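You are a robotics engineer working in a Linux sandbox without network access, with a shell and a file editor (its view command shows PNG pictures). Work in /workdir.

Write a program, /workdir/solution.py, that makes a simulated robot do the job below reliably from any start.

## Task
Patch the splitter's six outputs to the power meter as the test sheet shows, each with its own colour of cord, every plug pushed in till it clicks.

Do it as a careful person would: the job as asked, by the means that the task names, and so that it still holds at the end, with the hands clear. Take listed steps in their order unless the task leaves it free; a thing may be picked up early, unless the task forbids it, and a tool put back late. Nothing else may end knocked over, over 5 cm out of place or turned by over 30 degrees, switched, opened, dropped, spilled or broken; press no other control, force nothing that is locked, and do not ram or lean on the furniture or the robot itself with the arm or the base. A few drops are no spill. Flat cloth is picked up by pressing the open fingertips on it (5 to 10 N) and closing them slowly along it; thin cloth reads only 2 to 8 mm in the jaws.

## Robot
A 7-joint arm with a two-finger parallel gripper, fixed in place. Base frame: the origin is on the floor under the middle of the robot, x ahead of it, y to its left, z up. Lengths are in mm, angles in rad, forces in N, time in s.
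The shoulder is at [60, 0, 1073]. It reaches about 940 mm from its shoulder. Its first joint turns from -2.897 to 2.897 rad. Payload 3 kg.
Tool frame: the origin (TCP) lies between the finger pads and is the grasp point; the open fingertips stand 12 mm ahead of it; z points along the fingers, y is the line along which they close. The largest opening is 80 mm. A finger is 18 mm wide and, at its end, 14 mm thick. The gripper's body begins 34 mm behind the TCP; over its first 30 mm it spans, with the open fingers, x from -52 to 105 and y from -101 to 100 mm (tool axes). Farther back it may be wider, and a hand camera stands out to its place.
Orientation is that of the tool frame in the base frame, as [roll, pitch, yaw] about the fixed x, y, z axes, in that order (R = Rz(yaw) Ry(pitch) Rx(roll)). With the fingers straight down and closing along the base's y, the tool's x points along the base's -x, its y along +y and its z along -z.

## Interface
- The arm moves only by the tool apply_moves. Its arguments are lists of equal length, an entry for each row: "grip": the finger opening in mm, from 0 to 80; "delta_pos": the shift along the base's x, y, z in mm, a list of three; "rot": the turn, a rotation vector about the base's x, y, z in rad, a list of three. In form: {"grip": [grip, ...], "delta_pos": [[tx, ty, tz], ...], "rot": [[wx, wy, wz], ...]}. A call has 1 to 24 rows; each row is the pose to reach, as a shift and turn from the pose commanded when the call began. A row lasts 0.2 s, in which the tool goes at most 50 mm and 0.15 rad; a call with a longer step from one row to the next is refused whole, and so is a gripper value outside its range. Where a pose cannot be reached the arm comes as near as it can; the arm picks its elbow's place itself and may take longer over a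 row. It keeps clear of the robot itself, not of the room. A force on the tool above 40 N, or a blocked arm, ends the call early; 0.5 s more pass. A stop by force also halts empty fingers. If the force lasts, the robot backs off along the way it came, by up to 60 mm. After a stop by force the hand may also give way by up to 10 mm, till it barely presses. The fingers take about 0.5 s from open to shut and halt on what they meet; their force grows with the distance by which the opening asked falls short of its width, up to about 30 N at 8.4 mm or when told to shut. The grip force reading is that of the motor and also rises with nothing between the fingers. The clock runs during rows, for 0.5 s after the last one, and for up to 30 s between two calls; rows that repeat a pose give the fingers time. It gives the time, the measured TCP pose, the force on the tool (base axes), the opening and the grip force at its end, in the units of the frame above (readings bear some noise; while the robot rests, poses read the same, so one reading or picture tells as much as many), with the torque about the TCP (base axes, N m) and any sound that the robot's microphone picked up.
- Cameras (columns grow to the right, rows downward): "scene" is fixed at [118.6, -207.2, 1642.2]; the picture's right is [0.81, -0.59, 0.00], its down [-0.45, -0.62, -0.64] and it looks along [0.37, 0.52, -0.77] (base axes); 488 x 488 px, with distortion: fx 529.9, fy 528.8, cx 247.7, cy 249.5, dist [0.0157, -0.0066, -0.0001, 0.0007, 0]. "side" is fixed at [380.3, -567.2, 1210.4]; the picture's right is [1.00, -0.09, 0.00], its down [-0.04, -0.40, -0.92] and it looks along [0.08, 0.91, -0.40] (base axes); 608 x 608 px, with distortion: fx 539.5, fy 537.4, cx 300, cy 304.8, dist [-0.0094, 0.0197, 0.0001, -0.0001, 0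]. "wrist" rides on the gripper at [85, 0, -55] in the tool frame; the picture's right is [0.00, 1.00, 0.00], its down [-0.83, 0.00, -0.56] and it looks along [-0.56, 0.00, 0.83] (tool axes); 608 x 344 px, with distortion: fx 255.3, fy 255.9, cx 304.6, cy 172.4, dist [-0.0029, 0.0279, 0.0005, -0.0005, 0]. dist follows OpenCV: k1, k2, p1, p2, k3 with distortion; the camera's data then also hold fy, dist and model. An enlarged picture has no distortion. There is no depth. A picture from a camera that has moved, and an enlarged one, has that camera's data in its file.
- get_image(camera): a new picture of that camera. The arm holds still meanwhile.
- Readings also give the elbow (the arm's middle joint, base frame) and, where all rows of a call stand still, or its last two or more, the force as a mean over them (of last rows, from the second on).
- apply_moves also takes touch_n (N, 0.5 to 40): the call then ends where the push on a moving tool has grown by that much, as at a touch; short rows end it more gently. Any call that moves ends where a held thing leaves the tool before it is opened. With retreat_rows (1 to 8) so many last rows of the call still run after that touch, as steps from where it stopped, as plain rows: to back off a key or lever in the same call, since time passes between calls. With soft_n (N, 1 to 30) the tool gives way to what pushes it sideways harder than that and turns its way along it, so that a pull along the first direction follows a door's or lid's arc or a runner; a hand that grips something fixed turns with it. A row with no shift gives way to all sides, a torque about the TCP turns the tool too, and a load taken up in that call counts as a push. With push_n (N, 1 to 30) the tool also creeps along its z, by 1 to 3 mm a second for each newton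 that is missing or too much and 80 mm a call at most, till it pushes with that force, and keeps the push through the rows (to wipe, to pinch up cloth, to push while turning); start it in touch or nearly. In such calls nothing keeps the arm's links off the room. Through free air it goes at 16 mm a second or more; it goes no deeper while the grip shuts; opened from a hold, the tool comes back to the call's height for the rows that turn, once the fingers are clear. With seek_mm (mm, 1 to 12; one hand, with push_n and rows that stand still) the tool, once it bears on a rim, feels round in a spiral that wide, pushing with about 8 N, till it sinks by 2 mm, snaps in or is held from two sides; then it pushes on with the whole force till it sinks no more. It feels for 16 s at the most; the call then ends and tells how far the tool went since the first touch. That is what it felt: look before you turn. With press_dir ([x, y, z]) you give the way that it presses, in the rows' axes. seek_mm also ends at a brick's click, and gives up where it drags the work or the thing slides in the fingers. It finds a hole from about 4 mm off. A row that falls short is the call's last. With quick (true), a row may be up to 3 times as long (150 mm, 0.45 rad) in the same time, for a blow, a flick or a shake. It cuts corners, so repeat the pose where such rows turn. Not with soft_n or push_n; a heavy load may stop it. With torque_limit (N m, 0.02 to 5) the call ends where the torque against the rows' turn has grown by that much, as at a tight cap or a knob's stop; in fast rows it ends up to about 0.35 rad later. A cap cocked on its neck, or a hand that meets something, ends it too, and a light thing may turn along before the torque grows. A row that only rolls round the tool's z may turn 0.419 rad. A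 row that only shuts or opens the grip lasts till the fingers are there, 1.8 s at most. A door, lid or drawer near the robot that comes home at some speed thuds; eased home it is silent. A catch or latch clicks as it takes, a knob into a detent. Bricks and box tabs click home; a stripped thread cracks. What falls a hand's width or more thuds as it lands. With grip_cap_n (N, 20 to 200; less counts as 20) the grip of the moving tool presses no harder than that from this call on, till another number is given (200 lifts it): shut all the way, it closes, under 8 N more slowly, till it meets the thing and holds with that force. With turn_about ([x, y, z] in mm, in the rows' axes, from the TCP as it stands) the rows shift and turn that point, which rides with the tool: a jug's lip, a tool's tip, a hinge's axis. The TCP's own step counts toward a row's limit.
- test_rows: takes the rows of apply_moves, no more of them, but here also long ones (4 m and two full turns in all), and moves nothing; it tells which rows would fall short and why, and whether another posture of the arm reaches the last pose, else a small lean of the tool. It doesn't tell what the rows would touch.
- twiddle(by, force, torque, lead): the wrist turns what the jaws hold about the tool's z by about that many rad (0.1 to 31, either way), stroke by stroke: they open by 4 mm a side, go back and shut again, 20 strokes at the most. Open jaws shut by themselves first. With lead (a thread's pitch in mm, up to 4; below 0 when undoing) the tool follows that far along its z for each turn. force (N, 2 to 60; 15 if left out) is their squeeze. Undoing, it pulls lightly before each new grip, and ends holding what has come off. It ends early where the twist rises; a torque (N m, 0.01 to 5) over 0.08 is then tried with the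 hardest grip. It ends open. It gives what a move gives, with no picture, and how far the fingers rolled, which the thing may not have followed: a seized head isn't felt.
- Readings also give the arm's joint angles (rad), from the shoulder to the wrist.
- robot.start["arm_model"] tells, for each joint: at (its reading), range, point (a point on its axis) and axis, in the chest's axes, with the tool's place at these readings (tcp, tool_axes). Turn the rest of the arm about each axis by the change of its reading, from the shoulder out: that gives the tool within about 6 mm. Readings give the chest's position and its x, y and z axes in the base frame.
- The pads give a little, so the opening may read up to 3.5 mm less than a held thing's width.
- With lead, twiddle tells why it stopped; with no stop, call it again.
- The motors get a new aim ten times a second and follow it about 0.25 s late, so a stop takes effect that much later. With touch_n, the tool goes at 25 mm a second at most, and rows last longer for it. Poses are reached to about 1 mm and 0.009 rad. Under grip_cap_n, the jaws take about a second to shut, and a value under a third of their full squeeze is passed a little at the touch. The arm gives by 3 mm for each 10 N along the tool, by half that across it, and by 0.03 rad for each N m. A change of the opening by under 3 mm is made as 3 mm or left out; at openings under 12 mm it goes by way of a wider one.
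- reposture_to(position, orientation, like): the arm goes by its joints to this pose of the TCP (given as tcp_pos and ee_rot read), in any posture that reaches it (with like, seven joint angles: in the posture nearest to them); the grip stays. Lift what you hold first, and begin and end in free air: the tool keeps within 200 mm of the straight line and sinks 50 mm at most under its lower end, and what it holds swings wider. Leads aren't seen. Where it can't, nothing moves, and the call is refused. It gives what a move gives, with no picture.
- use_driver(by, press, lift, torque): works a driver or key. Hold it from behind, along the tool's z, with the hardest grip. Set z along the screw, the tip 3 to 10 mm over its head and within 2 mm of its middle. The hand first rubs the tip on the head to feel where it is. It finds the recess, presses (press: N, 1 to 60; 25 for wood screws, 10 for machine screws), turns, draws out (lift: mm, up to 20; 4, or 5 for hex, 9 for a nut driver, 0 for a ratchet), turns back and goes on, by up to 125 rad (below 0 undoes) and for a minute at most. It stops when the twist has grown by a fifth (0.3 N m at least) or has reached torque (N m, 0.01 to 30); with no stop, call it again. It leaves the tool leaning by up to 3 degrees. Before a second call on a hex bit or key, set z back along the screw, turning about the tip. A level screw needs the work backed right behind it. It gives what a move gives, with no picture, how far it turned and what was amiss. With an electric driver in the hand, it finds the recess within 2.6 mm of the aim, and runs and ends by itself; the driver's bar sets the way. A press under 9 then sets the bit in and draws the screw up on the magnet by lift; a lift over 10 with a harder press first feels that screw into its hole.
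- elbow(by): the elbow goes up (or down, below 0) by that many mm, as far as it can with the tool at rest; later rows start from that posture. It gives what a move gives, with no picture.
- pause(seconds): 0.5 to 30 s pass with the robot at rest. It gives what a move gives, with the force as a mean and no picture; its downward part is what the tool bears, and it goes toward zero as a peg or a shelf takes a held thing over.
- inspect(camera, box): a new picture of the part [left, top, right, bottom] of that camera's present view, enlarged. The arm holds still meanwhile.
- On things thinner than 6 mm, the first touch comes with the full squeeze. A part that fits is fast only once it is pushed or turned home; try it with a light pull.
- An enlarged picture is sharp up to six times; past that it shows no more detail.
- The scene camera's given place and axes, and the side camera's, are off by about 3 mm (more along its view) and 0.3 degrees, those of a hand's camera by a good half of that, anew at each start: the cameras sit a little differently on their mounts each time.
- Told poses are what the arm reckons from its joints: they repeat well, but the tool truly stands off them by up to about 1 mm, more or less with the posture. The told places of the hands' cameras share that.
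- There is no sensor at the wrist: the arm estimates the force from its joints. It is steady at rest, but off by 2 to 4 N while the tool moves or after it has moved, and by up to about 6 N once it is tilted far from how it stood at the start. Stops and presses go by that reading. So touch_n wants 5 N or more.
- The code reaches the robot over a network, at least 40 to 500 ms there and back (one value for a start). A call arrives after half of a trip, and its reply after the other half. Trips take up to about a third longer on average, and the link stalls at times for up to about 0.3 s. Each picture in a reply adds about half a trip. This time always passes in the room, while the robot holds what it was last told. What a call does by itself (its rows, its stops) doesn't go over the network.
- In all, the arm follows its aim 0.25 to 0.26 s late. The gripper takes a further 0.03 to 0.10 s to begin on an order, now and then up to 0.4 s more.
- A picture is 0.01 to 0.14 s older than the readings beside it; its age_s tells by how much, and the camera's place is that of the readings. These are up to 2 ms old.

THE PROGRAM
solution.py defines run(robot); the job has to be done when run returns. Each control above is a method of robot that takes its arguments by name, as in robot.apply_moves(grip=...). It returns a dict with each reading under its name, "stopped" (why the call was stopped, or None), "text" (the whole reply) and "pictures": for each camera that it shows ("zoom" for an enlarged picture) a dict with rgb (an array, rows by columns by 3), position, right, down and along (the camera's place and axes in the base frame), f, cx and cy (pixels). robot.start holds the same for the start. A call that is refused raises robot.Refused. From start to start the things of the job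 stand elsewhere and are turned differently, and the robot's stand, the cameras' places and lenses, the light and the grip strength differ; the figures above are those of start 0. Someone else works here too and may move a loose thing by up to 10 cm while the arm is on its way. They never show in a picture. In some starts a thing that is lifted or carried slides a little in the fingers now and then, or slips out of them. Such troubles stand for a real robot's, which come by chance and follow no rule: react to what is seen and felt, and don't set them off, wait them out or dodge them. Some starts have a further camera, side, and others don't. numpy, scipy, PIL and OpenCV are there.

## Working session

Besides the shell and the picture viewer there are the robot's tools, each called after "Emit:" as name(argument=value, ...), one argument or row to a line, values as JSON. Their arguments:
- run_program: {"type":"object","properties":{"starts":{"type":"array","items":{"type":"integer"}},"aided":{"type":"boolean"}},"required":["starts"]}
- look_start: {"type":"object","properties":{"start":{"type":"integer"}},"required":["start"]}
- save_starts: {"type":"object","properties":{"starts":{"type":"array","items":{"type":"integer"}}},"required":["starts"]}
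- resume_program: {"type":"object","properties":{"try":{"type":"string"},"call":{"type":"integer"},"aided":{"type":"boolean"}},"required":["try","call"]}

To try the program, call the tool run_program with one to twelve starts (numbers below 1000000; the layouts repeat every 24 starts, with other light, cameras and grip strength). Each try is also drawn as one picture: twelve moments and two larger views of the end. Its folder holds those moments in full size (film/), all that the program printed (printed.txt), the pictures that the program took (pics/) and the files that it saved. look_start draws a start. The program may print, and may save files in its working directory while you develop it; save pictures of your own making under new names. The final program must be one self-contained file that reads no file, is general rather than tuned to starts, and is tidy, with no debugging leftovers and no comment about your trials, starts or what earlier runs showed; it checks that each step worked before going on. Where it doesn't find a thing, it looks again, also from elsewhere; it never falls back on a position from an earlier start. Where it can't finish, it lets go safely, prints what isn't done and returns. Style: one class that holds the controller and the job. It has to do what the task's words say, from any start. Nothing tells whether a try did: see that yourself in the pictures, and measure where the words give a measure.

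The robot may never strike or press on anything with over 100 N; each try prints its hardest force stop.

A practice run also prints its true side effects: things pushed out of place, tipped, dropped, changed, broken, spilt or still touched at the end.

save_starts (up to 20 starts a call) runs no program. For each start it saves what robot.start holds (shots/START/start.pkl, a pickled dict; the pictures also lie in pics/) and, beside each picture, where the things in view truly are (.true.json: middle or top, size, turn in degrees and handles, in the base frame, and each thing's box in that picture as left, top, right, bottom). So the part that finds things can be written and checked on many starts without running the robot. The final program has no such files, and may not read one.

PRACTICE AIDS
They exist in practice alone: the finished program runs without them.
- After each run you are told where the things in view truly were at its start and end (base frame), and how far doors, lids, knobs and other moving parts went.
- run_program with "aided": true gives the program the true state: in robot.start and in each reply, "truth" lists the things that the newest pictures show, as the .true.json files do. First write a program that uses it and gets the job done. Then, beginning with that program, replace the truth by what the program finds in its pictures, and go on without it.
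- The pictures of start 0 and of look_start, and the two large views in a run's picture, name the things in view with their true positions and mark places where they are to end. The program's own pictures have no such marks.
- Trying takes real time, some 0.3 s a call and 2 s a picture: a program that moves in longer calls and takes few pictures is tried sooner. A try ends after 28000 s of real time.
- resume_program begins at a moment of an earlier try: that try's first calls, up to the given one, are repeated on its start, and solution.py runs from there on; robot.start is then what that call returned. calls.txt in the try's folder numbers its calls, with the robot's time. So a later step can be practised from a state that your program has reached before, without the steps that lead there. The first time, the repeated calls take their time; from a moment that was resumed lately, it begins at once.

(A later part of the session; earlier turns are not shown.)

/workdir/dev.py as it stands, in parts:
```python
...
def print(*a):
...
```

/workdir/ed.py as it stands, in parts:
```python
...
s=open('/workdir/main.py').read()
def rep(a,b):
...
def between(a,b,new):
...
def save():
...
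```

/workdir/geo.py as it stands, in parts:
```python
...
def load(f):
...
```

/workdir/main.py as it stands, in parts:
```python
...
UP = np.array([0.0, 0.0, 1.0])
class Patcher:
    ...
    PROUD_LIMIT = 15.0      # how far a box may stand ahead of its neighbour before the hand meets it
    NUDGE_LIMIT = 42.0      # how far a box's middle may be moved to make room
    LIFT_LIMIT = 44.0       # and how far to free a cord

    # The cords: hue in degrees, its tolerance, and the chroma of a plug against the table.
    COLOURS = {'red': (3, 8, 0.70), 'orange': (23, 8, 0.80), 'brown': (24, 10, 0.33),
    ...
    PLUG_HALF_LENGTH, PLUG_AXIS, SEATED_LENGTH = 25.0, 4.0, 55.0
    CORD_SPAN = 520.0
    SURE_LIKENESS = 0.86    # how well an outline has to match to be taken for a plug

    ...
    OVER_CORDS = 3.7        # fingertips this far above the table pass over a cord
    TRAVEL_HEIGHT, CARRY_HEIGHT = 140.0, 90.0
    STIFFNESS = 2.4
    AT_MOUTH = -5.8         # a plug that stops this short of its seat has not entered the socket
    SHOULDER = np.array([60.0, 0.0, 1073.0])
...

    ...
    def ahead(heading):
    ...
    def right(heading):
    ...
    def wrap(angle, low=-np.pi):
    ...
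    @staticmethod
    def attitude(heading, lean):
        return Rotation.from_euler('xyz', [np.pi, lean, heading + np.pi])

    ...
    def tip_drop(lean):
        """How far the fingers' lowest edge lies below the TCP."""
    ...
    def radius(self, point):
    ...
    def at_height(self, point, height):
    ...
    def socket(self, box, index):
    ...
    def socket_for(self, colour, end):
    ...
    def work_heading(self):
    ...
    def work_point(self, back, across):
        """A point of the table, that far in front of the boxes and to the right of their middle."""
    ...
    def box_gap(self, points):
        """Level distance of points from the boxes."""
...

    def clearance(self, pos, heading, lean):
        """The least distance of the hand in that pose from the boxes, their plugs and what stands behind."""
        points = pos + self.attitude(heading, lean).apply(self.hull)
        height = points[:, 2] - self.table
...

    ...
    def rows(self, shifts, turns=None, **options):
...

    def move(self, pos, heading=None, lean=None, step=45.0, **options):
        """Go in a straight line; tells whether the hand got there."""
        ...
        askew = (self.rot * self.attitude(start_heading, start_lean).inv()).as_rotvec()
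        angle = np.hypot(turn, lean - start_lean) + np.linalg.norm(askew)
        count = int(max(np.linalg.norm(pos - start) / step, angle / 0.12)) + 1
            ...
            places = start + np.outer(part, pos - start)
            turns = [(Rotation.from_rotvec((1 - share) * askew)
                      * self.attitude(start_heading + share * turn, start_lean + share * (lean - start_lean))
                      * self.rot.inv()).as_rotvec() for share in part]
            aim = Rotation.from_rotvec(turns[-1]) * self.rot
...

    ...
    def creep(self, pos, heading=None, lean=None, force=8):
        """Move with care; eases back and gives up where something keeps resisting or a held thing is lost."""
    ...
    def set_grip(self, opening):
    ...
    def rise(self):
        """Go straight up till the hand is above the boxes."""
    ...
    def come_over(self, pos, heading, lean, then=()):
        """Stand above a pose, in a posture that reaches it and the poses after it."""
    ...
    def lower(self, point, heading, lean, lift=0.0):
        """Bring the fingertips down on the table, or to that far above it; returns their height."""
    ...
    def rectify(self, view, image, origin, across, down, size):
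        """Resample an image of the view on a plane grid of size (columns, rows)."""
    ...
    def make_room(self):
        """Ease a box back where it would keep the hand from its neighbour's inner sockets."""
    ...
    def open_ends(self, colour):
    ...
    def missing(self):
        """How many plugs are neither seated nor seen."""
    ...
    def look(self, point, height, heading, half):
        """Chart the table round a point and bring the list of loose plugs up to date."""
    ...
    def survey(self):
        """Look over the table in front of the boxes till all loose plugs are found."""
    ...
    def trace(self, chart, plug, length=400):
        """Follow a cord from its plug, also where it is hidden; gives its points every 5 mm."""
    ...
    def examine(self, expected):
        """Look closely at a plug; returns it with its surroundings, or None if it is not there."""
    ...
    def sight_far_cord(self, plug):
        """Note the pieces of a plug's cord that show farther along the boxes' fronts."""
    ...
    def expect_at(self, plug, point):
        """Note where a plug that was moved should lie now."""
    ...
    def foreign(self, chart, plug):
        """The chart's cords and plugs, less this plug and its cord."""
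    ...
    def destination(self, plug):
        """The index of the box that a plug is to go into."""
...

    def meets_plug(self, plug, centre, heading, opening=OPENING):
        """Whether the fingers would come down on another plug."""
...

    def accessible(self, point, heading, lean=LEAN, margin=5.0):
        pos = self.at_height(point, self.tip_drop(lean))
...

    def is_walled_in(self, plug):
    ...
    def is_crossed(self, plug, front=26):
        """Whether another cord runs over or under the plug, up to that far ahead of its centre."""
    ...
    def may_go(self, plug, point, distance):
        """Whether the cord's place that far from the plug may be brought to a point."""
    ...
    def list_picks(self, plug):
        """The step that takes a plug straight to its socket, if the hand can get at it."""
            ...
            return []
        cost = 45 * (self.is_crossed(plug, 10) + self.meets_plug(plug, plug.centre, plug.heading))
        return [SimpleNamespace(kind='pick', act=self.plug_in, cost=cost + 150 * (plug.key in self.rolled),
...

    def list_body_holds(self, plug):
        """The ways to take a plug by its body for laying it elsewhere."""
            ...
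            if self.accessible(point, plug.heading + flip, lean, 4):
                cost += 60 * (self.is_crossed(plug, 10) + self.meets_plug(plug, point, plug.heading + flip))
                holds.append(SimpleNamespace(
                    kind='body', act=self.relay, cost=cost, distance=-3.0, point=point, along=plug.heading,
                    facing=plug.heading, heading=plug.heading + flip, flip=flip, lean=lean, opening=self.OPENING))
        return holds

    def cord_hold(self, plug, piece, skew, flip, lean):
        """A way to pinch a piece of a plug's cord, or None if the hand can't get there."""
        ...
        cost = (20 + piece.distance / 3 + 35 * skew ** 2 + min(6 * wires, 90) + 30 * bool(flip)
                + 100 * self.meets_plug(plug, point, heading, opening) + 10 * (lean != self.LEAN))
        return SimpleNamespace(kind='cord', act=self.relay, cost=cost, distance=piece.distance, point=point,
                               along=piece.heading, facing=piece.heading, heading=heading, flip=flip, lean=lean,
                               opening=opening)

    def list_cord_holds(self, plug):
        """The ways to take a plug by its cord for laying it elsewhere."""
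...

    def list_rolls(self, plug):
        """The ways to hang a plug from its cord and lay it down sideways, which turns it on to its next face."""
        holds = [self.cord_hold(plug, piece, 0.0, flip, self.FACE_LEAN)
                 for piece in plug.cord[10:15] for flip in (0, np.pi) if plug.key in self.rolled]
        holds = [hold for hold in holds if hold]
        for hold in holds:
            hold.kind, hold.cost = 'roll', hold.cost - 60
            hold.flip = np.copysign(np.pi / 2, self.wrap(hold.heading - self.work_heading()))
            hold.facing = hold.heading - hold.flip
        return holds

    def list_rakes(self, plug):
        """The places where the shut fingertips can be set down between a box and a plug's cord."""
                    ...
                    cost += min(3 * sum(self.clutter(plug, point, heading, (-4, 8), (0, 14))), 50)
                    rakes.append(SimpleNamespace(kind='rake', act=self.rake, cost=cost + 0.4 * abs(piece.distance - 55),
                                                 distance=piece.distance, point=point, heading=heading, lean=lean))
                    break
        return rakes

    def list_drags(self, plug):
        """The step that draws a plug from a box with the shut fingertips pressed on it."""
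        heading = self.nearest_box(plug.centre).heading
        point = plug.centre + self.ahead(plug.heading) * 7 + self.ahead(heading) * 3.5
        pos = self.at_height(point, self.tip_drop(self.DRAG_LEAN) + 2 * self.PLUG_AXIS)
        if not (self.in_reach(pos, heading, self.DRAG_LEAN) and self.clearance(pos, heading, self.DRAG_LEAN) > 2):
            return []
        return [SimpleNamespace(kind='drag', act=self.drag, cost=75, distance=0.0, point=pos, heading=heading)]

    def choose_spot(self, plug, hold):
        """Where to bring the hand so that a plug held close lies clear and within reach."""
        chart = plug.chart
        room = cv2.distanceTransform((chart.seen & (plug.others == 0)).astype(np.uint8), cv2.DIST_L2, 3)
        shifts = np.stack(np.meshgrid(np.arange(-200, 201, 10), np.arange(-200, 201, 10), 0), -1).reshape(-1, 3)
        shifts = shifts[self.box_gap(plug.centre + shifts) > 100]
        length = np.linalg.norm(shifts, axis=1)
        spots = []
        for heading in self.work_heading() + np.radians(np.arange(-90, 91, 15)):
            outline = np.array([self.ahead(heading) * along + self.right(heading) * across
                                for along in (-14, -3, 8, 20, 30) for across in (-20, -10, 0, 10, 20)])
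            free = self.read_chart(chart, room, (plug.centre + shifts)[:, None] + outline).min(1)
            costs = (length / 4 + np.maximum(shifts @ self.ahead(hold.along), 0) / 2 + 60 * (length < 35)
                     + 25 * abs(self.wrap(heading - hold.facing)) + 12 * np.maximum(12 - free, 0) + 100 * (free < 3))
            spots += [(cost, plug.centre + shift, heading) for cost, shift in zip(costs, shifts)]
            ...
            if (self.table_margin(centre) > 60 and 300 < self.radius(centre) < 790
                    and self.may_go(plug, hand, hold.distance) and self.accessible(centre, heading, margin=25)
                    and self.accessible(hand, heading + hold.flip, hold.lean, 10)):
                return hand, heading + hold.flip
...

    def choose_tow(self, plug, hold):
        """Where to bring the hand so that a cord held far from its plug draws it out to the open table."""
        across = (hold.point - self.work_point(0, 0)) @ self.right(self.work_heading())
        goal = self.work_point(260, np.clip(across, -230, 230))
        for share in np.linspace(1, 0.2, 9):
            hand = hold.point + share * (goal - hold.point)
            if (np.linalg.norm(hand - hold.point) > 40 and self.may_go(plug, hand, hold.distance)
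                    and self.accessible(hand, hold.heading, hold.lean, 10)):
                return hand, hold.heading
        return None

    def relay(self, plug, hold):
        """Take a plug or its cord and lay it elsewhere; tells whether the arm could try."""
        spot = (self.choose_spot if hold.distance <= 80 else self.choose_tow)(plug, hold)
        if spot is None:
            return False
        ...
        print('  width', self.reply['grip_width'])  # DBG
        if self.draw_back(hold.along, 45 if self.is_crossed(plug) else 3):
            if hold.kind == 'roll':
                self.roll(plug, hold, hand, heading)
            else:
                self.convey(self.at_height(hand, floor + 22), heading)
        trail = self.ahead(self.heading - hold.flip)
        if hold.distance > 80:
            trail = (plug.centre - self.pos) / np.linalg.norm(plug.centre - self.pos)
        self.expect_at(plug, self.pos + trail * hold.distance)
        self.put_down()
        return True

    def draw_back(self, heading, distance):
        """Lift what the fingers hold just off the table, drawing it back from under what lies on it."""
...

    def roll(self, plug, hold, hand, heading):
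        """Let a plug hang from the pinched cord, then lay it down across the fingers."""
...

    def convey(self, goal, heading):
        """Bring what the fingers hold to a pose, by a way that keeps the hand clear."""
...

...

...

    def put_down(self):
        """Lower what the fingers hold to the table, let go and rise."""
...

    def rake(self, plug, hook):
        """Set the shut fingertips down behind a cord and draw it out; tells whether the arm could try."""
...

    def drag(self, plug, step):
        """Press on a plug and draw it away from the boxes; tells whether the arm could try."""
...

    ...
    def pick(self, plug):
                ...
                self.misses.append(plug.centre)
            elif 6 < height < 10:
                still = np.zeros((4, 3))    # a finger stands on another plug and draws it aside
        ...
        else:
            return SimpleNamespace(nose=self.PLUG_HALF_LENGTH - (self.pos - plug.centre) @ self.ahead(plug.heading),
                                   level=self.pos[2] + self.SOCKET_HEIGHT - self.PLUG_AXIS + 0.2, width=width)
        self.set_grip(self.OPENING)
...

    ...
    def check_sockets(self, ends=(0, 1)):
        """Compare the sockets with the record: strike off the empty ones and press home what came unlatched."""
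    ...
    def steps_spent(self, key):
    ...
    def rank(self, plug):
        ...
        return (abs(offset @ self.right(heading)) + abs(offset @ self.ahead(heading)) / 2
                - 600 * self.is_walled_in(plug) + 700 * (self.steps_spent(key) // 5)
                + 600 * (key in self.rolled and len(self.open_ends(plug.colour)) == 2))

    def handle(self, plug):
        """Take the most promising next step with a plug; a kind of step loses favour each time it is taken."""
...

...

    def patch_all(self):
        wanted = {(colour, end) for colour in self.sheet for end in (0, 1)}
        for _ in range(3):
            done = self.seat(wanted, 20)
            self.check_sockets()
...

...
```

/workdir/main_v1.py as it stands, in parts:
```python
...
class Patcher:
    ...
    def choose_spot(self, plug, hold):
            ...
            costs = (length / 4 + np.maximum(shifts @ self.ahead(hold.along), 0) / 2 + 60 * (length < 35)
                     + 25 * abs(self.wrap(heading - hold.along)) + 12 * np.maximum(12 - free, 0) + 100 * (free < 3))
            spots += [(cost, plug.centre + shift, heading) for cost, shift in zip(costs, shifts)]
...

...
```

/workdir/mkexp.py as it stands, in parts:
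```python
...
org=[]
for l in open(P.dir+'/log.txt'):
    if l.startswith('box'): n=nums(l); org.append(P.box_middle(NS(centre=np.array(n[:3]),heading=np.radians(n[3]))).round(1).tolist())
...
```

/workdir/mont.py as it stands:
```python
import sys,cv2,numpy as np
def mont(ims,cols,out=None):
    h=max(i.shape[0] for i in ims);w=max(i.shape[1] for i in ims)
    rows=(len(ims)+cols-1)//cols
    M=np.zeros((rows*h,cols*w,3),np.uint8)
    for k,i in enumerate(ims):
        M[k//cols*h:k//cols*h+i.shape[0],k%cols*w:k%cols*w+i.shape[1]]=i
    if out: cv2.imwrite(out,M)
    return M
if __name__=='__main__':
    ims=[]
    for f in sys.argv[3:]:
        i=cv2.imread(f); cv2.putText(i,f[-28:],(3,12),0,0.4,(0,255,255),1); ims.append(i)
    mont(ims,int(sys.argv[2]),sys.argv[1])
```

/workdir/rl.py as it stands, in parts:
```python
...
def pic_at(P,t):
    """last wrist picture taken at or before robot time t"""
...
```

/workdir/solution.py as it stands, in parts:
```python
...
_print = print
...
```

View /workdir/v/a.png

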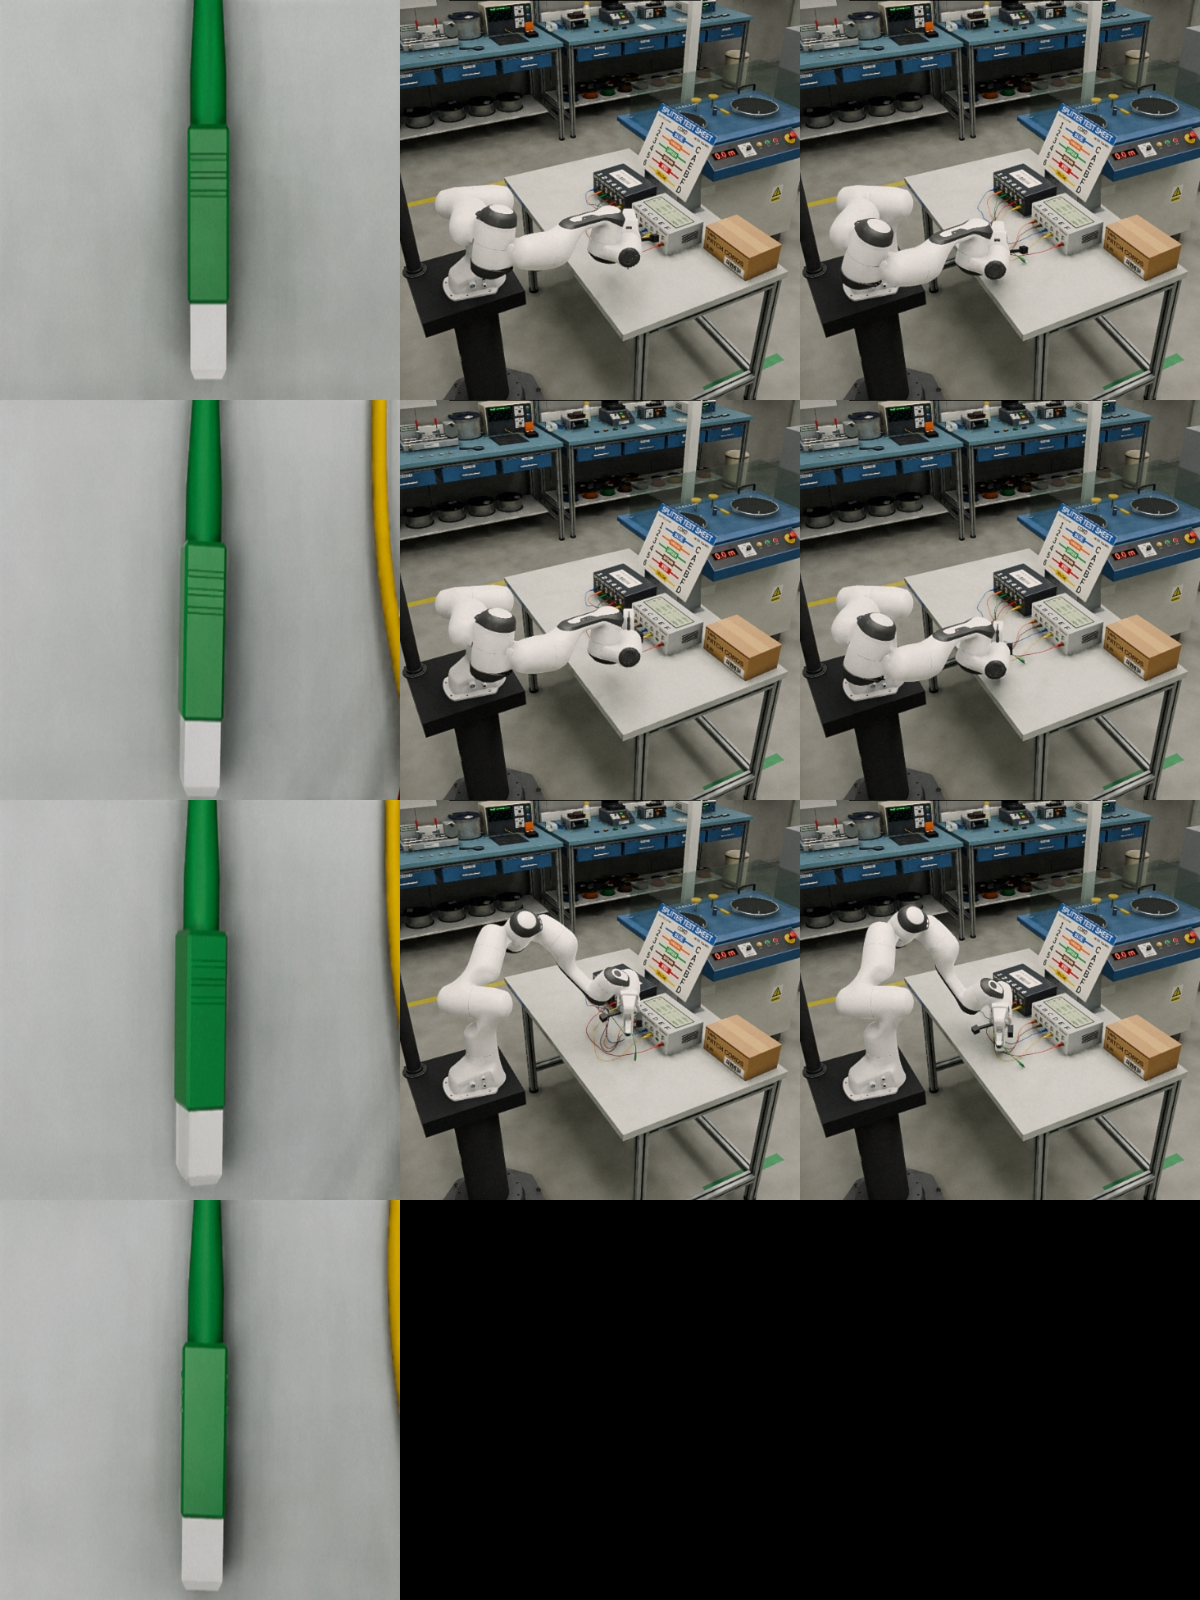

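```bash
cd /workdir; cat L; W=170 ./L 050 20 | tail -60
```

```text
#!/bin/bash
python3 /workdir/lg.py "$@" | sed 's/pick /p/g; s/insert 1 [^|]*|OK/OK/g; s/remeasured \[[^]]*\]/rm/g; s/ at \[[^]]*\]//g; s/ to \[[^]]*\]//g; s/truth off \[[^]]*\]/T/g; s/ |/|/g; s/|width /|w/g; s/ sk0//g; s/the held thing left the tool[^|]*/LEFT/g' | cut -c1-${W:-260} | tail -n +2
42 ora0 (166,636,128) .99 t0 D|pdeep 1.1 7.9 |OK|L61/41|L55/36|L47/32|L40/28|L32/24|L25/19|L18/15|L9/10|L-0/4|L-4/2|L-7/-1|rm 34.8 19.3 moved 40.7|wall -1 green -5 0.97|w
135 gre1 (667,308,-53) .98 t0 X|drag h11.5|
154 gre1 (659,303,-57) .98 t1|rake d 20 c34 stroke 110|h0.7|
177 gre1 (578,237,-58) .99 t2 D X|phigh 3.4 7.9 |OK|
222 gre0 (357,743,110) .95 t0|rake d 170 c66 stroke 170|h0.3|
248 gre0 (320,652,62) .98 t1 D|pdeep 0.4 7.9 |OK|
287 yel1 (503,262,-49) .98 t0 D|phigh 3.4 7.9 |OK|
336 red0 (282,540,121) .92 t0 D|phigh 3.8 7.9 |OK|
382 ora1 (515,196,-22) .98 t0 D|pdeep 0.5 7.9 |insert 0 -0.7 z 0.5|insert 0 -0.3 z 0.7|rm 41.6 16.3 moved 1.8|check 0 [(inf, 'orange', 1)]|the orange plug at channel A wa
463 bro0 (195,469,145) .97 t0 D|pdeep 0.2 7.9 |OK|
509 blu1 (587,208,-53) .99 t0 D|phigh 3 7.7 |OK|
554 blu0 (220,652,130) .99 t0 D|phigh 8.1 20 |
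579 yel0 (230,660,114) .95 t0 D|phigh 8.2 20 |
603 yel0 (228,660,112) .97 t1 D|R45 c70 149 sk40 113 cord|h0.2|w2|
632 yel0 (214,593,99) .78 t2 D|phigh 8.4 20 |
655 yel0 (215,591,95) .98 t3 D|R-3 c100 95 98 body|h8.1|
673 yel0 (214,591,96) .98 t4 D|
675 blu0 (204,589,105) .98 t1 D|R65 c42 108 113 cord|h0.1|w2|
702 blu0 (183,572,100) .99 t2 D|R45 c67 104 113 cord|h0.1|w2.2|
726 blu0 (147,540,116) .98 t3 D|phigh 8.1 20 |
747 red1 (752,218,-14) .98 t0|rake d 65 c19 stroke 97|h-0.1|
768 red1 (711,179,2) .99 t1 D|pdeep -0.2 7.9 |OK|
808 blu0 (148,540,116) .98 t4 D|R-3 c100 116 113 body|h8.2|
823 bro1 (661,140,-32) .98 t0 D|pdeep 0.2 7.9 |insert 0 0 z -0.3|OK|
884 yel0 (158,544,103) .98 t5 D|R40 c78 124 sk20 98 cord|h-0|w2|
909 yel0 (202,543,81) .95 t6 D|phigh 8.2 20 |
928 yel0 (199,546,75) .95 t7 D|R45 c136 87 83 cord|h0.1|w2.2|
951 yel0 (230,524,66) .95 t8 D|R-3 c144 66 68 body|h8.2|
963 yel0 (230,524,65) .95 t9 D|R115 c156 91 sk-20 91 cord|h-0.2|w2|
987 blu0 (231,568,96) .97 t5 D|phigh 8.1 20 |
1010 blu0 (230,568,95) .98 t6 D|R45 c103 96 98 cord|h-0.2|w2|
1037 blu0 (196,548,97) .99 t7 D|R45 c127 98 98 cord|h-0|w2.2|
1060 blu0 (161,526,102) .98 t8 D|R-3 c137 102 98 body|h8.2|
1074 blu0 (161,526,102) .98 t9 D|phigh 8.6 20 |
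1094 yel0 (173,528,88) .96 t10 D|phigh 8.5 20 |
1114 yel0 (172,528,84) .98 t11 D|R-3 c197 84 83 body|h8.3|
1127 yel0 (172,528,84) .98 t12 D|R45 c169 101 98 cord|h-0.1|w2.2|
1151 yel0 (204,509,79) .95 t13 D|phigh 8.3 20 |
1170 yel0 (196,510,70) .95 t14 D|R-3 c207 70 68 body|h8.3|
1183 blu0 (179,514,98) .97 t10 D|R40 c182 60 sk-40 lean 8 98 cord|h0.2|w2|
1206 blu0 (224,528,89) .99 t11 D|R-3 c172 89 lean 8 83 body|h8.4|
1222 blu0 (224,527,89) .98 t12 D|phigh 8.3 20 |
1244 blu0 (224,528,89) .98 t13 D|R55 c190 88 83 cord|h0.1|w2.2|
1267 blu0 (183,529,83) .97 t14 D|R-3 c216 83 lean 8 83 body|h8.5|
1280 yel0 (196,522,65) .95 t15 D|phigh 8.1 20 |
1298 yel0 (196,521,65) .98 t16 D|R60 c237 129 sk40 83 cord|h0.3|w1.8|
1322 yel0 (216,500,71) .95 t17 D|R-3 c249 71 lean 8 68 body|h7.8|
1335 yel0 (215,500,70) .96 t18 D|R-3 c265 70 lean 8 68 body|h7.5|
1347 yel0 (215,501,69) .97 t19 D|R60 c270 108 sk20 83 cord|h-0|w1.8|
1371 blu0 (223,485,85) .97 t15 D|phigh 8.3 20 |
1390 blu0 (223,486,85) .97 t16 D|R50 c224 66 sk-20 83 cord|h-0.2|w2.2|
1422 blu0 (271,479,72) .99 t17 D|phigh 8.1 20 |
1440 blu0 (271,479,72) .98 t18 D|R-3 c268 72 68 body|h8.1|
1452 blu0 (270,480,71) .98 t19 D|R40 c251 68 68 cord|h-0.1|w2.2|rm 34.8 14 moved 40.8|rm 40.9 11.1 moved 2.3|not done: the blue plug at output 1, the yellow plug at outpu
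```

```bash
cd /workdir; cat > pl.py <<'E'
"""pl.py RUN START T...: plan views round the handled plug at these times"""
import sys,re,rl,cv2,numpy as np,off
from mont import mont
ims=[]; run,s=sys.argv[1:3]
for t in sys.argv[3:]:
    P=rl.load(run,s,float(t)); f=rl.pic_at(P,float(t)); v=off.see(P,f)
    c=None
    for l in open(P.dir+'/log.txt'):
        m=re.match(r'(\d+) handle \w+ \d \[\s*(\S+)\s+(\S+?)\s*\]',l)
        if m and int(m[1])<=float(t)+1: c=np.array([float(m[2]),float(m[3]),P.table+3])
    h=P.work_heading(); R,A=P.right(h),P.ahead(h); S=1.1; n=400
    im=P.rectify(v,v.rgb,c-R*n/2/S+A*n*0.35/S,R/S,-A/S,(n,n))
    im=np.ascontiguousarray(np.clip(im[...,::-1]*1.1,0,255).astype(np.uint8)); cv2.putText(im,f'{s}:{t}',(2,14),0,0.5,(0,0,255),1); ims.append(im)
mont(ims,3,'v/a.png')
E
python3 pl.py 050 20 222 248 554 632 726 987
```

```text
(no output)
```

View /workdir/v/a.png

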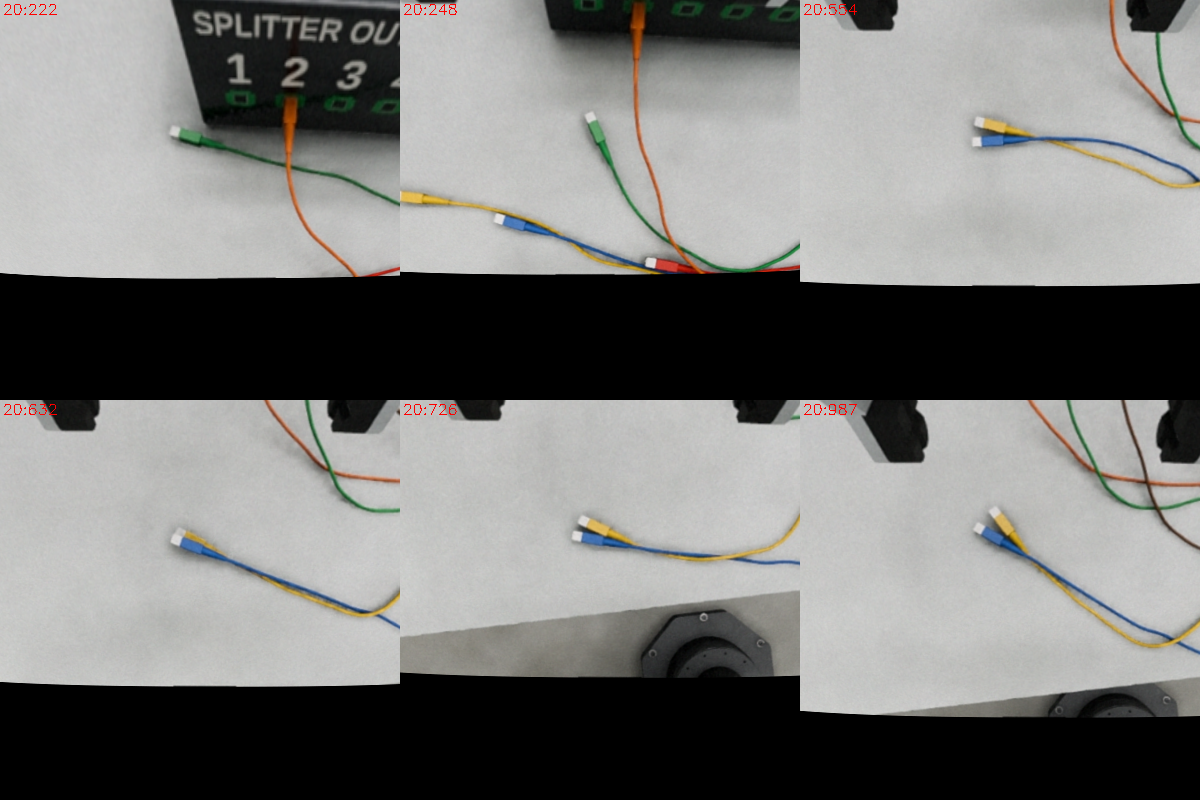

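```bash
cd /workdir; cp main.py main_v3.py; cat ed.py; cat > /tmp/e.py <<'E'
from ed import *
rep("""    def attitude(heading, lean):
        return Rotation.from_euler('xyz', [np.pi, lean, heading + np.pi])""",
"""    def attitude(heading, lean, roll=0.0):
        return Rotation.from_euler('xyz', [np.pi - roll, lean, heading + np.pi])""")
rep("    def clearance(self, pos, heading, lean):","    def clearance(self, pos, heading, lean, roll=0.0):")
rep("points = pos + self.attitude(heading, lean).apply(self.hull)","points = pos + self.attitude(heading, lean, roll).apply(self.hull)")
rep("    def move(self, pos, heading=None, lean=None, step=45.0, **options):","    def move(self, pos, heading=None, lean=None, roll=0.0, step=45.0, **options):")
rep("angle = np.hypot(turn, lean - start_lean) + np.linalg.norm(askew)","angle = np.hypot(turn, lean - start_lean) + max(np.linalg.norm(askew), abs(roll))")
rep("""            turns = [(Rotation.from_rotvec((1 - share) * askew)
                      * self.attitude(start_heading + share * turn, start_lean + share * (lean - start_lean))
                      * self.rot.inv()).as_rotvec() for share in part]""",
"""            turns = [(Rotation.from_rotvec((1 - share) * askew) * self.attitude(
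                start_heading + share * turn, start_lean + share * (lean - start_lean), share * roll)
                * self.rot.inv()).as_rotvec() for share in part]""")
rep("    CORD_SPAN = 520.0\n","    CORD_LENGTH = 605.0     # from the middle of one plug to that of the other\n    CORD_SPAN = 520.0       # how far from its socket a seated cord's free plug may be taken\n")
rep("    TRAVEL_HEIGHT, CARRY_HEIGHT = 140.0, 90.0\n","    TRAVEL_HEIGHT, CARRY_HEIGHT = 140.0, 90.0\n    TWIST, TWIST_HEIGHT = np.radians(72), 100.0\n")

between("    def meets_plug(","    def accessible(",'''    def blockers(self, plug, centre, heading, opening=OPENING):
        """The other plugs that the fingers would come down on."""
        blockers = []
        for other in self.loose:
            offset = other.centre + np.outer(np.arange(-15, 26, 5), self.ahead(other.heading)) - centre
            along, across = offset @ self.ahead(heading), abs(offset @ self.right(heading))
            if other is not plug and np.any((along > -12) & (along < 16) & (across < opening / 2 + 19)):
                blockers.append(other)
        return blockers

''')
rep("cost = 45 * (self.is_crossed(plug, 10) + self.meets_plug(plug, plug.centre, plug.heading))","cost = 45 * self.is_crossed(plug, 10) + 60 * len(self.blockers(plug, plug.centre, plug.heading))")
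rep("cost += 60 * (self.is_crossed(plug, 10) + self.meets_plug(plug, point, plug.heading + flip))","cost += 60 * (self.is_crossed(plug, 10) + len(self.blockers(plug, point, plug.heading + flip)))")
rep("+ 100 * self.meets_plug(plug, point, heading, opening) +","+ 100 * len(self.blockers(plug, point, heading, opening)) +")
rep("""                    facing=plug.heading, heading=plug.heading + flip, flip=flip, lean=lean, opening=self.OPENING))""",
"""                    heading=plug.heading + flip, flip=flip, lean=lean, roll=0.0, opening=self.OPENING))""")
rep("""                               along=piece.heading, facing=piece.heading, heading=heading, flip=flip, lean=lean,
                               opening=opening)""","""                               along=piece.heading, heading=heading, flip=flip, lean=lean, roll=0.0, opening=opening)""")
between("    def list_rolls(","    def list_rakes(",'''    def list_rolls(self, plug):
        """The ways to turn a plug on to its next face by twisting its cord, now one way round, now the other."""
        holds = [self.cord_hold(plug, piece, 0.0, flip, self.STEEP)
                 for piece in plug.cord[17:32] for flip in (0, np.pi) if plug.key in self.rolled]
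        holds = [hold for hold in holds if hold]
        sense = (1, -1, -1, 1)[self.tries[(*plug.key, 'roll')] % 4]
        for hold in holds:
            hold.kind, hold.roll = 'roll', sense * np.cos(hold.flip) * self.TWIST
            hold.cost += abs(hold.distance - 130) - 170
        return holds

''')
between("                    rakes.append(SimpleNamespace(kind='rake'","    def list_drags(",'''                    rakes.append(SimpleNamespace(
                        kind='rake', act=self.rake, cost=cost + 0.4 * abs(piece.distance - 55), distance=piece.distance,
                        point=point, end=self.end_of_rake(plug, point, heading, piece.distance), heading=heading,
                        lean=lean))
                    break
        return rakes

    def end_of_rake(self, plug, point, heading, distance):
        stroke = np.clip(140 - self.box_gap(point[None])[0] + max(distance - 55, 0), 45, 220)
        while stroke > 30 and not self.may_go(plug, point - self.ahead(heading) * stroke, min(distance, 100)):
            stroke -= 10
        return point - self.ahead(heading) * stroke

    def list_sweeps(self, plug):
        """The strokes of the shut fingertips along a plug's side that push another plug out of the way."""
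        sweeps = []
        for other in self.blockers(plug, plug.centre, plug.heading):
            nose = other.centre + self.ahead(other.heading) * self.PLUG_HALF_LENGTH - plug.centre
            way = -self.ahead(plug.heading) * np.copysign(1, np.cos(other.heading - plug.heading))
            out = self.right(plug.heading) * np.copysign(1, (nose - 17 * self.ahead(other.heading)) @ self.right(plug.heading))
            point, end = plug.centre + out * 20.5 + way * (nose @ way - 20), plug.centre + out * 25 + way * 32
            sweeps += [SimpleNamespace(kind='sweep', act=lambda _, step, other=other: self.rake(other, step),
                                       cost=25 + 10 * flip, distance=0.0, point=point, end=end,
                                       heading=plug.heading + flip, lean=self.STEEP) for flip in (0, np.pi)
                       if all(self.accessible(place, plug.heading + flip, self.STEEP, 4) for place in (point, end))]
        return sweeps

''')
rep("25 * abs(self.wrap(heading - hold.facing))","25 * abs(self.wrap(heading - hold.along))")
rep("""                    and self.may_go(plug, hand, hold.distance) and self.accessible(centre, heading, margin=25)
                    and self.accessible(hand, heading + hold.flip, hold.lean, 10)):""",
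"""                    and self.may_go(plug, hand, hold.distance + 40 * abs(hold.roll))
                    and self.accessible(centre, heading, margin=25)
                    and self.accessible(hand, heading + hold.flip, hold.lean, 10)
                    and self.clearance(self.at_height(hand, self.TWIST_HEIGHT), heading + hold.flip, 0, hold.roll) > 10):""")
between("    def choose_tow(","    def relay(",'''    def choose_tow(self, plug, hold):
        """Where to bring the hand so that a cord held far from its plug draws it out to the open table."""
        hands = np.array([self.work_point(back, across) for back in range(120, 301, 30) for across in range(-330, 331, 30)])
        offsets = plug.centre - hands
        lengths = np.linalg.norm(offsets, axis=1)
        centres = hands + offsets * np.minimum(hold.distance / lengths, 1)[:, None]
        costs = (0.3 * np.linalg.norm(hands - hold.point, axis=1) - np.minimum(self.box_gap(centres), 140)
                 - np.minimum(lengths - hold.distance, 90))
        for hand in hands[np.argsort(costs)]:
            if (np.linalg.norm(hand - hold.point) > 40 and self.radius(hand) > 320
                    and self.may_go(plug, hand, hold.distance) and self.accessible(hand, hold.heading, hold.lean, 10)):
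                return hand, hold.heading
        return None

''')
rep("        spot = (self.choose_spot if hold.distance <= 80 else self.choose_tow)(plug, hold)","        towing = hold.distance > 80 and not hold.roll\n        spot = (self.choose_tow if towing else self.choose_spot)(plug, hold)")
between("        if self.draw_back(hold.along, 45 if","    def draw_back(",'''        if self.draw_back(hold.along, 45 if self.is_crossed(plug) else 3):
            if not hold.roll:
                self.convey(self.at_height(hand, floor + 22), heading)
            elif self.twist(plug, hold, hand, heading):
                return True
        trail = (plug.centre - self.pos) if towing else self.ahead(self.heading - hold.flip)
        self.expect_at(plug, self.pos + trail * hold.distance / np.linalg.norm(trail))
        self.put_down()
        return True

''')
between("    def roll(self","    def convey(",'''    def twist(self, plug, hold, hand, heading):
        """Let a plug hang from the pinched cord, roll the hand and lay the plug down so; tells whether it got that far."""
        height = hold.distance + 35
        top = self.at_height(hand + self.ahead(heading - hold.flip) * 0.9 * hold.distance, height)
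        if not (self.creep(self.at_height(self.pos + 0.6 * (plug.centre - self.pos), height))
                and self.creep(top, heading, 0.0)):
            return False
        self.move(top, heading, 0.0, hold.roll, touch_n=12)
        print('  twist', self.reply['stopped'], (self.rot * self.attitude(heading, 0).inv()).magnitude().round(2))  # DBG
        self.move(self.at_height(hand, self.TWIST_HEIGHT), heading, 0.0, hold.roll, touch_n=8)
        self.set_grip(30.0)
        self.move(self.at_height(self.pos, self.TRAVEL_HEIGHT), heading, 0.0)
        self.expect_at(plug, top)
        self.rolled.discard(plug.key)
        return True

''')
between("    def rake(self","    def drag(",'''    def rake(self, plug, step):
        """Set the shut fingertips down by a plug or its cord and push it along; tells whether the arm could try."""
        start, end = (self.at_height(point, self.tip_drop(step.lean)) for point in (step.point, step.end))
        way = (end - start) / np.linalg.norm(end - start)
        print('  ' + step.kind, 'd', step.distance, 'cost', round(step.cost), 'at', start[:2].round(), 'stroke', round(np.linalg.norm(end - start)))  # DBG
        self.grip = 0.0
        if not self.come_over(start, step.heading, step.lean, [(end, step.heading, step.lean)]):
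            return False
        height = self.lower(start, step.heading, step.lean)
        print('  height', round(height, 1))  # DBG
        if height < 9:
            if height > 1.8:
                self.rows(np.outer(np.arange(9), way * 2.5) - UP)
            self.creep(end + UP * 0.9)
            self.move(self.pos - way * 4 + UP * 12)
            self.expect_at(plug, plug.centre + (end - start) / 2)
        self.rise()
        return True

''')
between("            elif 6 < height < 10:","        else:\n            return SimpleNamespace(nose",'''        elif width < np.median(self.widths) - 0.45 and self.tries[(*plug.key, 'roll')] % 4 < 3:
            self.rolled.add(plug.key)
''')
rep("700 * (self.steps_spent(key) // 5)","700 * (self.steps_spent(key) // 8)")
between("    def handle(self","    def patch_all(",'''    def take_step(self, plug, steps):
        """Take the most promising of these steps; a kind of step loses favour each time it is taken."""
        for step in steps:
            step.cost += self.tries[(*plug.key, step.kind)] * self.chance.uniform(30, 50) / (1 + (step.cost == 0))
        print(round(self.reply['time']), 'handle', *plug.key, plug.centre[:2].round(1), round(np.degrees(plug.heading)), round(float(plug.likeness), 2), 'tries', self.steps_spent(plug.key), 'direct', bool(self.list_picks(plug)), 'crossed', self.is_crossed(plug), 'cord', len(plug.cord) * 5, {k: round(min(s.cost for s in steps if s.kind == k)) for k in {s.kind for s in steps}})  # DBG
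        for _ in range(5):
            if not steps:
                break
            best = min(steps, key=lambda step: step.cost)
            if best.act(plug, best):
                self.tries[(*plug.key, best.kind)] += 1
                return
            steps = [step for step in steps if step.kind != best.kind or abs(step.distance - best.distance) > 50
                     or abs(self.wrap(step.heading - best.heading)) > 0.5]
        self.tries[(*plug.key, 'none')] += 8 - self.steps_spent(plug.key) % 8

    def handle(self, plug):
        """Bring a plug one step nearer to its socket."""
        steps = (self.list_picks(plug) + self.list_sweeps(plug) + self.list_body_holds(plug)
                 + self.list_cord_holds(plug) + self.list_rolls(plug))
        if self.is_walled_in(plug):
            steps += self.list_rakes(plug) + self.list_drags(plug)
        if not steps:
            self.sight_far_cord(plug)
            steps = self.list_rakes(plug)
        self.take_step(plug, steps)

    def fish(self, colour, end):
        """Draw out a plug that can't be seen by its cord, which is followed from the seated end."""
        box, heading = self.boxes[1 - end], self.work_heading()
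        seated = self.socket_for(colour, 1 - end) - self.ahead(box.heading) * 17
        chart = self.look(self.work_point(170, 0.3 * (seated - self.work_point(0, 0)) @ self.right(heading)), 350, heading, 450)
        scale = (chart.eye[2] - chart.origin[2]) / (chart.eye[2] - seated[2])
        mate = SimpleNamespace(colour=colour, heading=box.heading, centre=chart.eye + (seated - chart.eye) * scale)
        cord = [SimpleNamespace(distance=self.CORD_LENGTH - piece.distance, point=piece.point, found=piece.found,
                                heading=self.wrap(piece.heading + np.pi))
                for piece in self.trace(chart, mate, 590)[:30:-1]]
        print('fish', colour, end, len(cord), cord and (cord[0].point.round(), cord[0].distance))  # DBG
        if cord and all(plug.colour != colour for plug in self.loose):
            plug = SimpleNamespace(colour=colour, key=(colour, end), centre=cord[0].point, heading=cord[0].heading,
                                   likeness=0.0, chart=chart, cord=cord)
            plug.others = self.foreign(chart, plug)
            self.loose.append(plug)
            self.take_step(plug, self.list_cord_holds(plug) or self.list_rakes(plug))

    def seat(self, wanted, patience):
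        """Work till the wanted plugs are seated, with at most so many steps for each; tells whether they are."""
        unseen = 0
        for _ in range(patience * len(wanted)):
            if self.pops:
                self.check_sockets()
            if wanted <= self.plugged:
                break
            self.make_room()
            if self.missing() > unseen:
                self.survey()
            unseen = self.missing()
            sought = sorted(key for key in wanted - self.plugged if self.steps_spent(key) < patience)
            plugs = [plug for plug in self.loose if (plug.colour, self.destination(plug)) in sought]
            if plugs:
                plug = self.examine(min(plugs, key=self.rank))
                if plug is not None:
                    self.handle(plug)
                    self.least_likeness = self.SURE_LIKENESS
            elif sought:
                colour, end = min(sought, key=self.steps_spent)
                self.tries[colour, end, 'search'] += 3
                self.least_likeness, unseen = max(self.least_likeness - 0.06, 0.72), 0
                self.check_sockets()
                if self.open_ends(colour) == [end]:
                    self.fish(colour, end)
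            else:
                break
            for plug in self.loose:
                plug.chart = None
        return wanted <= self.plugged

''')
rep("done = self.seat(wanted, 20)","done = self.seat(wanted, 24)")
save()
E
python3 /tmp/e.py && python3 -m pyflakes main.py; grep -n "meets_plug\|facing\|FACE_LEAN" main.py | cut -c1-150; sed -n '/def pick/,/def carry/p' main.py
```

```text
"""tiny editor for main.py"""
s=open('/workdir/main.py').read()
def rep(a,b):
    global s
    assert s.count(a)==1,(s.count(a),a)
    s=s.replace(a,b)
def between(a,b,new):
    global s
    assert s.count(a)==1,(s.count(a),a)
    i=s.index(a); j=s.index(b,i)
    s=s[:i]+new+s[j:]
def save():
    open('/workdir/main.py','w').write(s); compile(s,'main','exec')
41:    STEEP, FACE_LEAN, RAKE_LEAN, DRAG_LEAN = np.radians((8, 15, 22, 30))
416:                box.centre = box.centre + self.attitude(box.heading, self.FACE_LEAN).apply(self.mount)
468:        facing = np.sum((centre - view.eye) * self.ahead(heading), 1)
469:        keep = (drop > 120) & (drop < 650) & (facing > 0.25 * drop)
507:        self.travel(box.centre - self.ahead(box.heading) * 85 + UP * 100, box.heading, self.FACE_LEAN)
    def pick(self, plug):
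        """Take a plug by its body; returns how it sits in the fingers, or None."""
        high = self.is_crowded(plug) or self.is_crossed(plug)
        height = self.lower(plug.centre - self.ahead(plug.heading) * (0 if high else 3), plug.heading, self.LEAN,
                            self.OVER_CORDS if high else 0)
        width = self.set_grip(0.0) if height < self.OVER_CORDS + 1.6 else self.OPENING
        print('  pick', 'high' if high else 'deep', round(height, 1), width, 'table', round(self.table, 1))  # DBG
        if not self.holding():
            if width < 6:
                self.misses.append(plug.centre)
        elif width < np.median(self.widths) - 0.45 and self.tries[(*plug.key, 'roll')] % 4 < 3:
            self.rolled.add(plug.key)
        else:
            return SimpleNamespace(nose=self.PLUG_HALF_LENGTH - (self.pos - plug.centre) @ self.ahead(plug.heading),
                                   level=self.pos[2] + self.SOCKET_HEIGHT - self.PLUG_AXIS + 0.2, width=width)
        self.set_grip(self.OPENING)
        self.rise()
        return None
    def carry(self, plug, box, index):
python3.13: No module named pyflakes
```

```bash
cd /workdir; cat > xall.txt <<'E'
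P.survey(); P.patch_all(); P.rise()
_print([(c, e) for c in P.sheet for e in P.open_ends(c)])
E
W=200 ./L 050 4 | tail -22;  python3 mkexp.py 050 2 $(awk '$1==655{print int($2)}' runs/050_start2/calls.txt) xall.txt; grep -n "P.plugged =" solution.py | cut -c100-
```

```text
42 ora0 (311,573,92) .98 t0 D|pdeep 1.2 8.2 |OK|L41/43|L35/40|L27/33|L17/23|L8/14|L-1/5|L-6/-0|rm -2.3 23.5 moved 31|wall -1 green -7 0.93|
123 red0 (479,505,98) .99 t0|rake d 55 c15 stroke 54|h0.6|
143 red0 (453,503,78) .99 t1 D|phigh 3.7 7.8 |OK|
188 gre1 (513,62,-95) .97 t0|rake d 75 c23 stroke 122|h0.2|
218 gre0 (596,624,76) .95 t0|rake d 190 c114 stroke 220|h1.8|
246 blu1 (420,96,-79) .99 t0 D X|phigh 5.5 20 |
266 gre1 (437,87,-80) .98 t1 D|phigh 8.1 20 |
291 gre1 (437,87,-80) .98 t2 D|phigh 7.9 20 |
315 gre1 (437,86,-80) .97 t3 D|R50 c56 -83 -77 cord|h-0.2|w2|
345 gre1 (440,163,-48) .98 t4 D|R-3 c40 -48 -47 body|h3.5|w7.8|
371 red1 (496,51,-78) .98 t0|rake d 55 c15 stroke 68|h0.6|
393 blu1 (409,93,-80) .99 t1 D|phigh 3.5 7.8 |OK|T 0 [740, 749]|
434 ora1 (352,125,-104) .97 t0|R40 c128 -84 sk20 -93 cord|h1.8|w1.2|
464 red1 (472,38,-59) .99 t1 D|pdeep 0.1 7.8 |OK|
501 yel1 (372,100,-82) .85 t0 D|phigh 3.6 7.8 |insert 0 -0.3 z 0.5|insert 0 0.5 z -0.5|@ 572 it sank and bears again, or is held from two sides; [0, 1, -0]|seek -3.7|OK|
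592 gre1 (489,171,-20) .72 t5|R70 c83 -12 sk20 -47 cord|h0.1|w0.8|S1|
656 gre0 (519,579,-11) .96 t1 D|pdeep -0.3 7.8 |OK|no brown [357 561 744] 0.94|S1|no brown [353 558 744] 0.9|S2|
782 bro1 (436,-22,-71) .98 t0 D|pdeep -0.2 7.8 |OK|
832 blu0 (411,665,63) .98 t0 D|pdeep 0.5 7.8 |insert 0 -0.6 z -0.6|OK|
890 yel0 (340,648,88) .97 t0 D|pdeep 0.3 7.8 |OK|no green [473 168 744] 0.94|S1|
987 bro0 (354,557,74) .98 t0 D|pdeep 0.6 7.8 |OK|no green [473 166 744] 0.92|S2|rm -2.1 12.8 moved 30.8|rm -2.5 15 moved 2.6|S2|rm -2.2 13 moved 30.9|rm -2.6 15.8 moved 2.8|S2|rm -1.9 12.8 moved 30.9|
call 655
5), 'yellow': (5, 3)}; P.plugged = {('yellow', 0), ('red', 0), ('orange', 1), ('brown', 1), ('blue', 1), ('orange', 0), ('green', 0), ('blue', 0), ('yellow', 1), ('red', 1), ('brown', 0)}
```

Emit:
resume_program(
  try="050_start2",
  call=655,
  aided=true,
)

```text
start 2: the program crashed; ended at 1375 s after 28 calls; force stops 0; side effects: patch green cord is still touched; picture: runs/055_start2/film.png
truly, at the start (base frame, mm): blue patch cord middle [622.0, 192.0, 742.0]; blue plug middle [666.0, 487.0, 744.0], turned -8.0 degrees; blue plug middle [579.0, -104.0, 744.0], turned 172.0 degrees; orange patch cord middle [442.0, 110.0, 742.0]; orange plug middle [443.0, 408.0, 744.0], turned 0.0 degrees; orange plug middle [442.0, -188.0, 744.0], turned 180.0 degrees; green patch cord middle [630.0, 170.0, 742.0]; green plug middle [619.0, 465.0, 744.0], turned 1.0 degrees; green plug middle [635.0, -126.0, 744.0], turned -178.0 degrees; brown patch cord middle [539.0, 182.0, 742.0]; brown plug middle [561.0, 479.0, 744.0], turned -4.0 degrees; brown plug middle [517.0, -115.0, 744.0], turned 176.0 degrees; red patch cord middle [696.0, 57.0, 742.0];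 red plug middle [660.0, 353.0, 744.0], turned 6.0 degrees; red plug middle [735.0, -239.0, 744.0], turned -173.0 degrees; yellow patch cord middle [470.0, 72.0, 742.0]
truly, at the end (base frame, mm): blue patch cord middle [574.0, 134.0, 755.0]; blue plug middle [678.0, 343.0, 782.0], turned -84.0 degrees; blue plug middle [701.0, -49.0, 782.0], turned -88.0 degrees; orange patch cord middle [558.0, 129.0, 759.0]; orange plug middle [681.0, 305.0, 782.0], turned -84.0 degrees; orange plug middle [698.0, 26.0, 782.0], turned -87.0 degrees; green patch cord middle [524.0, 112.0, 790.0]; green plug middle [684.0, 268.0, 782.0], turned -86.0 degrees; green plug middle [479.0, -43.0, 785.0], turned 128.0 degrees; brown patch cord middle [560.0, 72.0, 760.0]; brown plug middle [687.0, 230.0, 781.0], turned -85.0 degrees; brown plug middle [700.0, -11.0, 783.0], turned -87.0 degrees; red patch cord middle [571.0, 11.0, 753.0]; red plug middle [690.0, 192.0, 782.0], turned -85.0 degrees; red plug middle [706.0, -163.0, 782.0], turned -88.0 degrees; yellow patch cord middle [564.0, -6.0, 753.0]
Traceback (most recent call last):
  File "solution.py", line 1690, in run
    P.survey(); P.patch_all(); P.rise()
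                ~~~~~~~~~~~^^
  File "solution.py", line 1658, in patch_all
    done = self.seat(wanted, 24)
  File "solution.py", line 1640, in seat
    self.handle(plug)
    ~~~~~~~~~~~^^^^^^
  File "solution.py", line 1603, in handle
    self.take_step(plug, steps)
    ~~~~~~~~~~~~~~^^^^^^^^^^^^^
  File "solution.py", line 1587, in take_step
    if best.act(plug, best):
       ~~~~~~~~^^^^^^^^^^^^
  File "solution.py", line 1142, in relay
    elif self.twist(plug, hold, hand, heading):
         ~~~~~~~~~~^^^^^^^^^^^^^^^^^^^^^^^^^^^
  File "solution.py", line 1162, in twist
    print('  twist', self.reply['stopped'], (self.rot * self.attitude(heading, 0).inv()).magnitude().round(2))  # DBG
                                            ^^^^^^^^^^^^^^^^^^^^^^^^^^^^^^^^^^^^^^^^^^^^^^^^^^^^^^^^^^^^^^
AttributeError: 'float' object has no attribute 'round'
```

```bash
cd /workdir; cut -c1-200 runs/055_start2/log.txt | tail -40; python3 mkexp.py 050 20 554 xall.txt; grep -n "P.plugged =" solution.py | cut -c100-
```

```text
survey 1326 missing 0 [('green', 427, -55, -44, 0.96, 56)]
  truth off [1.  0.3 1. ] -90 [739.0, 750.0]
1330 handle green 1 [430.  -57.3] -44 0.98 tries 0 direct True crossed False cord 400 {'cord': 33, 'pick': 0, 'body': 40}
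      @ 1340 None stopped in row 8: the force on the tool changed by as much as was aske [0.0, 0.0, 0.0]
  pick deep 0.0 7.2 table 740.0
  truth off [1.4 0.3 1. ] -91 [739.0, 750.0]
1348 handle green 1 [429.6 -59.3] -45 0.98 tries 1 direct True crossed False cord 400 {'cord': 33, 'roll': -83, 'pick': 183, 'body': 40}
  relay d 110.0 cost -83 at [395.  37.] -114 skew 0 lean 8 to [440.  80.] -85 roll
      @ 1360 None stopped in row 9: the force on the tool changed by as much as was aske [1.0, 0.0, -1.0]
  height 0.3
  width 1.6
call 334
5), 'yellow': (5, 3)}; P.plugged = {('red', 0), ('blue', 1), ('green', 1), ('orange', 0), ('brown', 0), ('green', 0), ('yellow', 1)}
```

```bash
cd /workdir; sed -i 's/(self.rot \* self.attitude(heading, 0).inv()).magnitude().round(2)/round((self.rot * self.attitude(heading, 0).inv()).magnitude(), 2)/' main.py; python3 mkexp.py 050 20 554 xall.txt
```

```text
call 334
```

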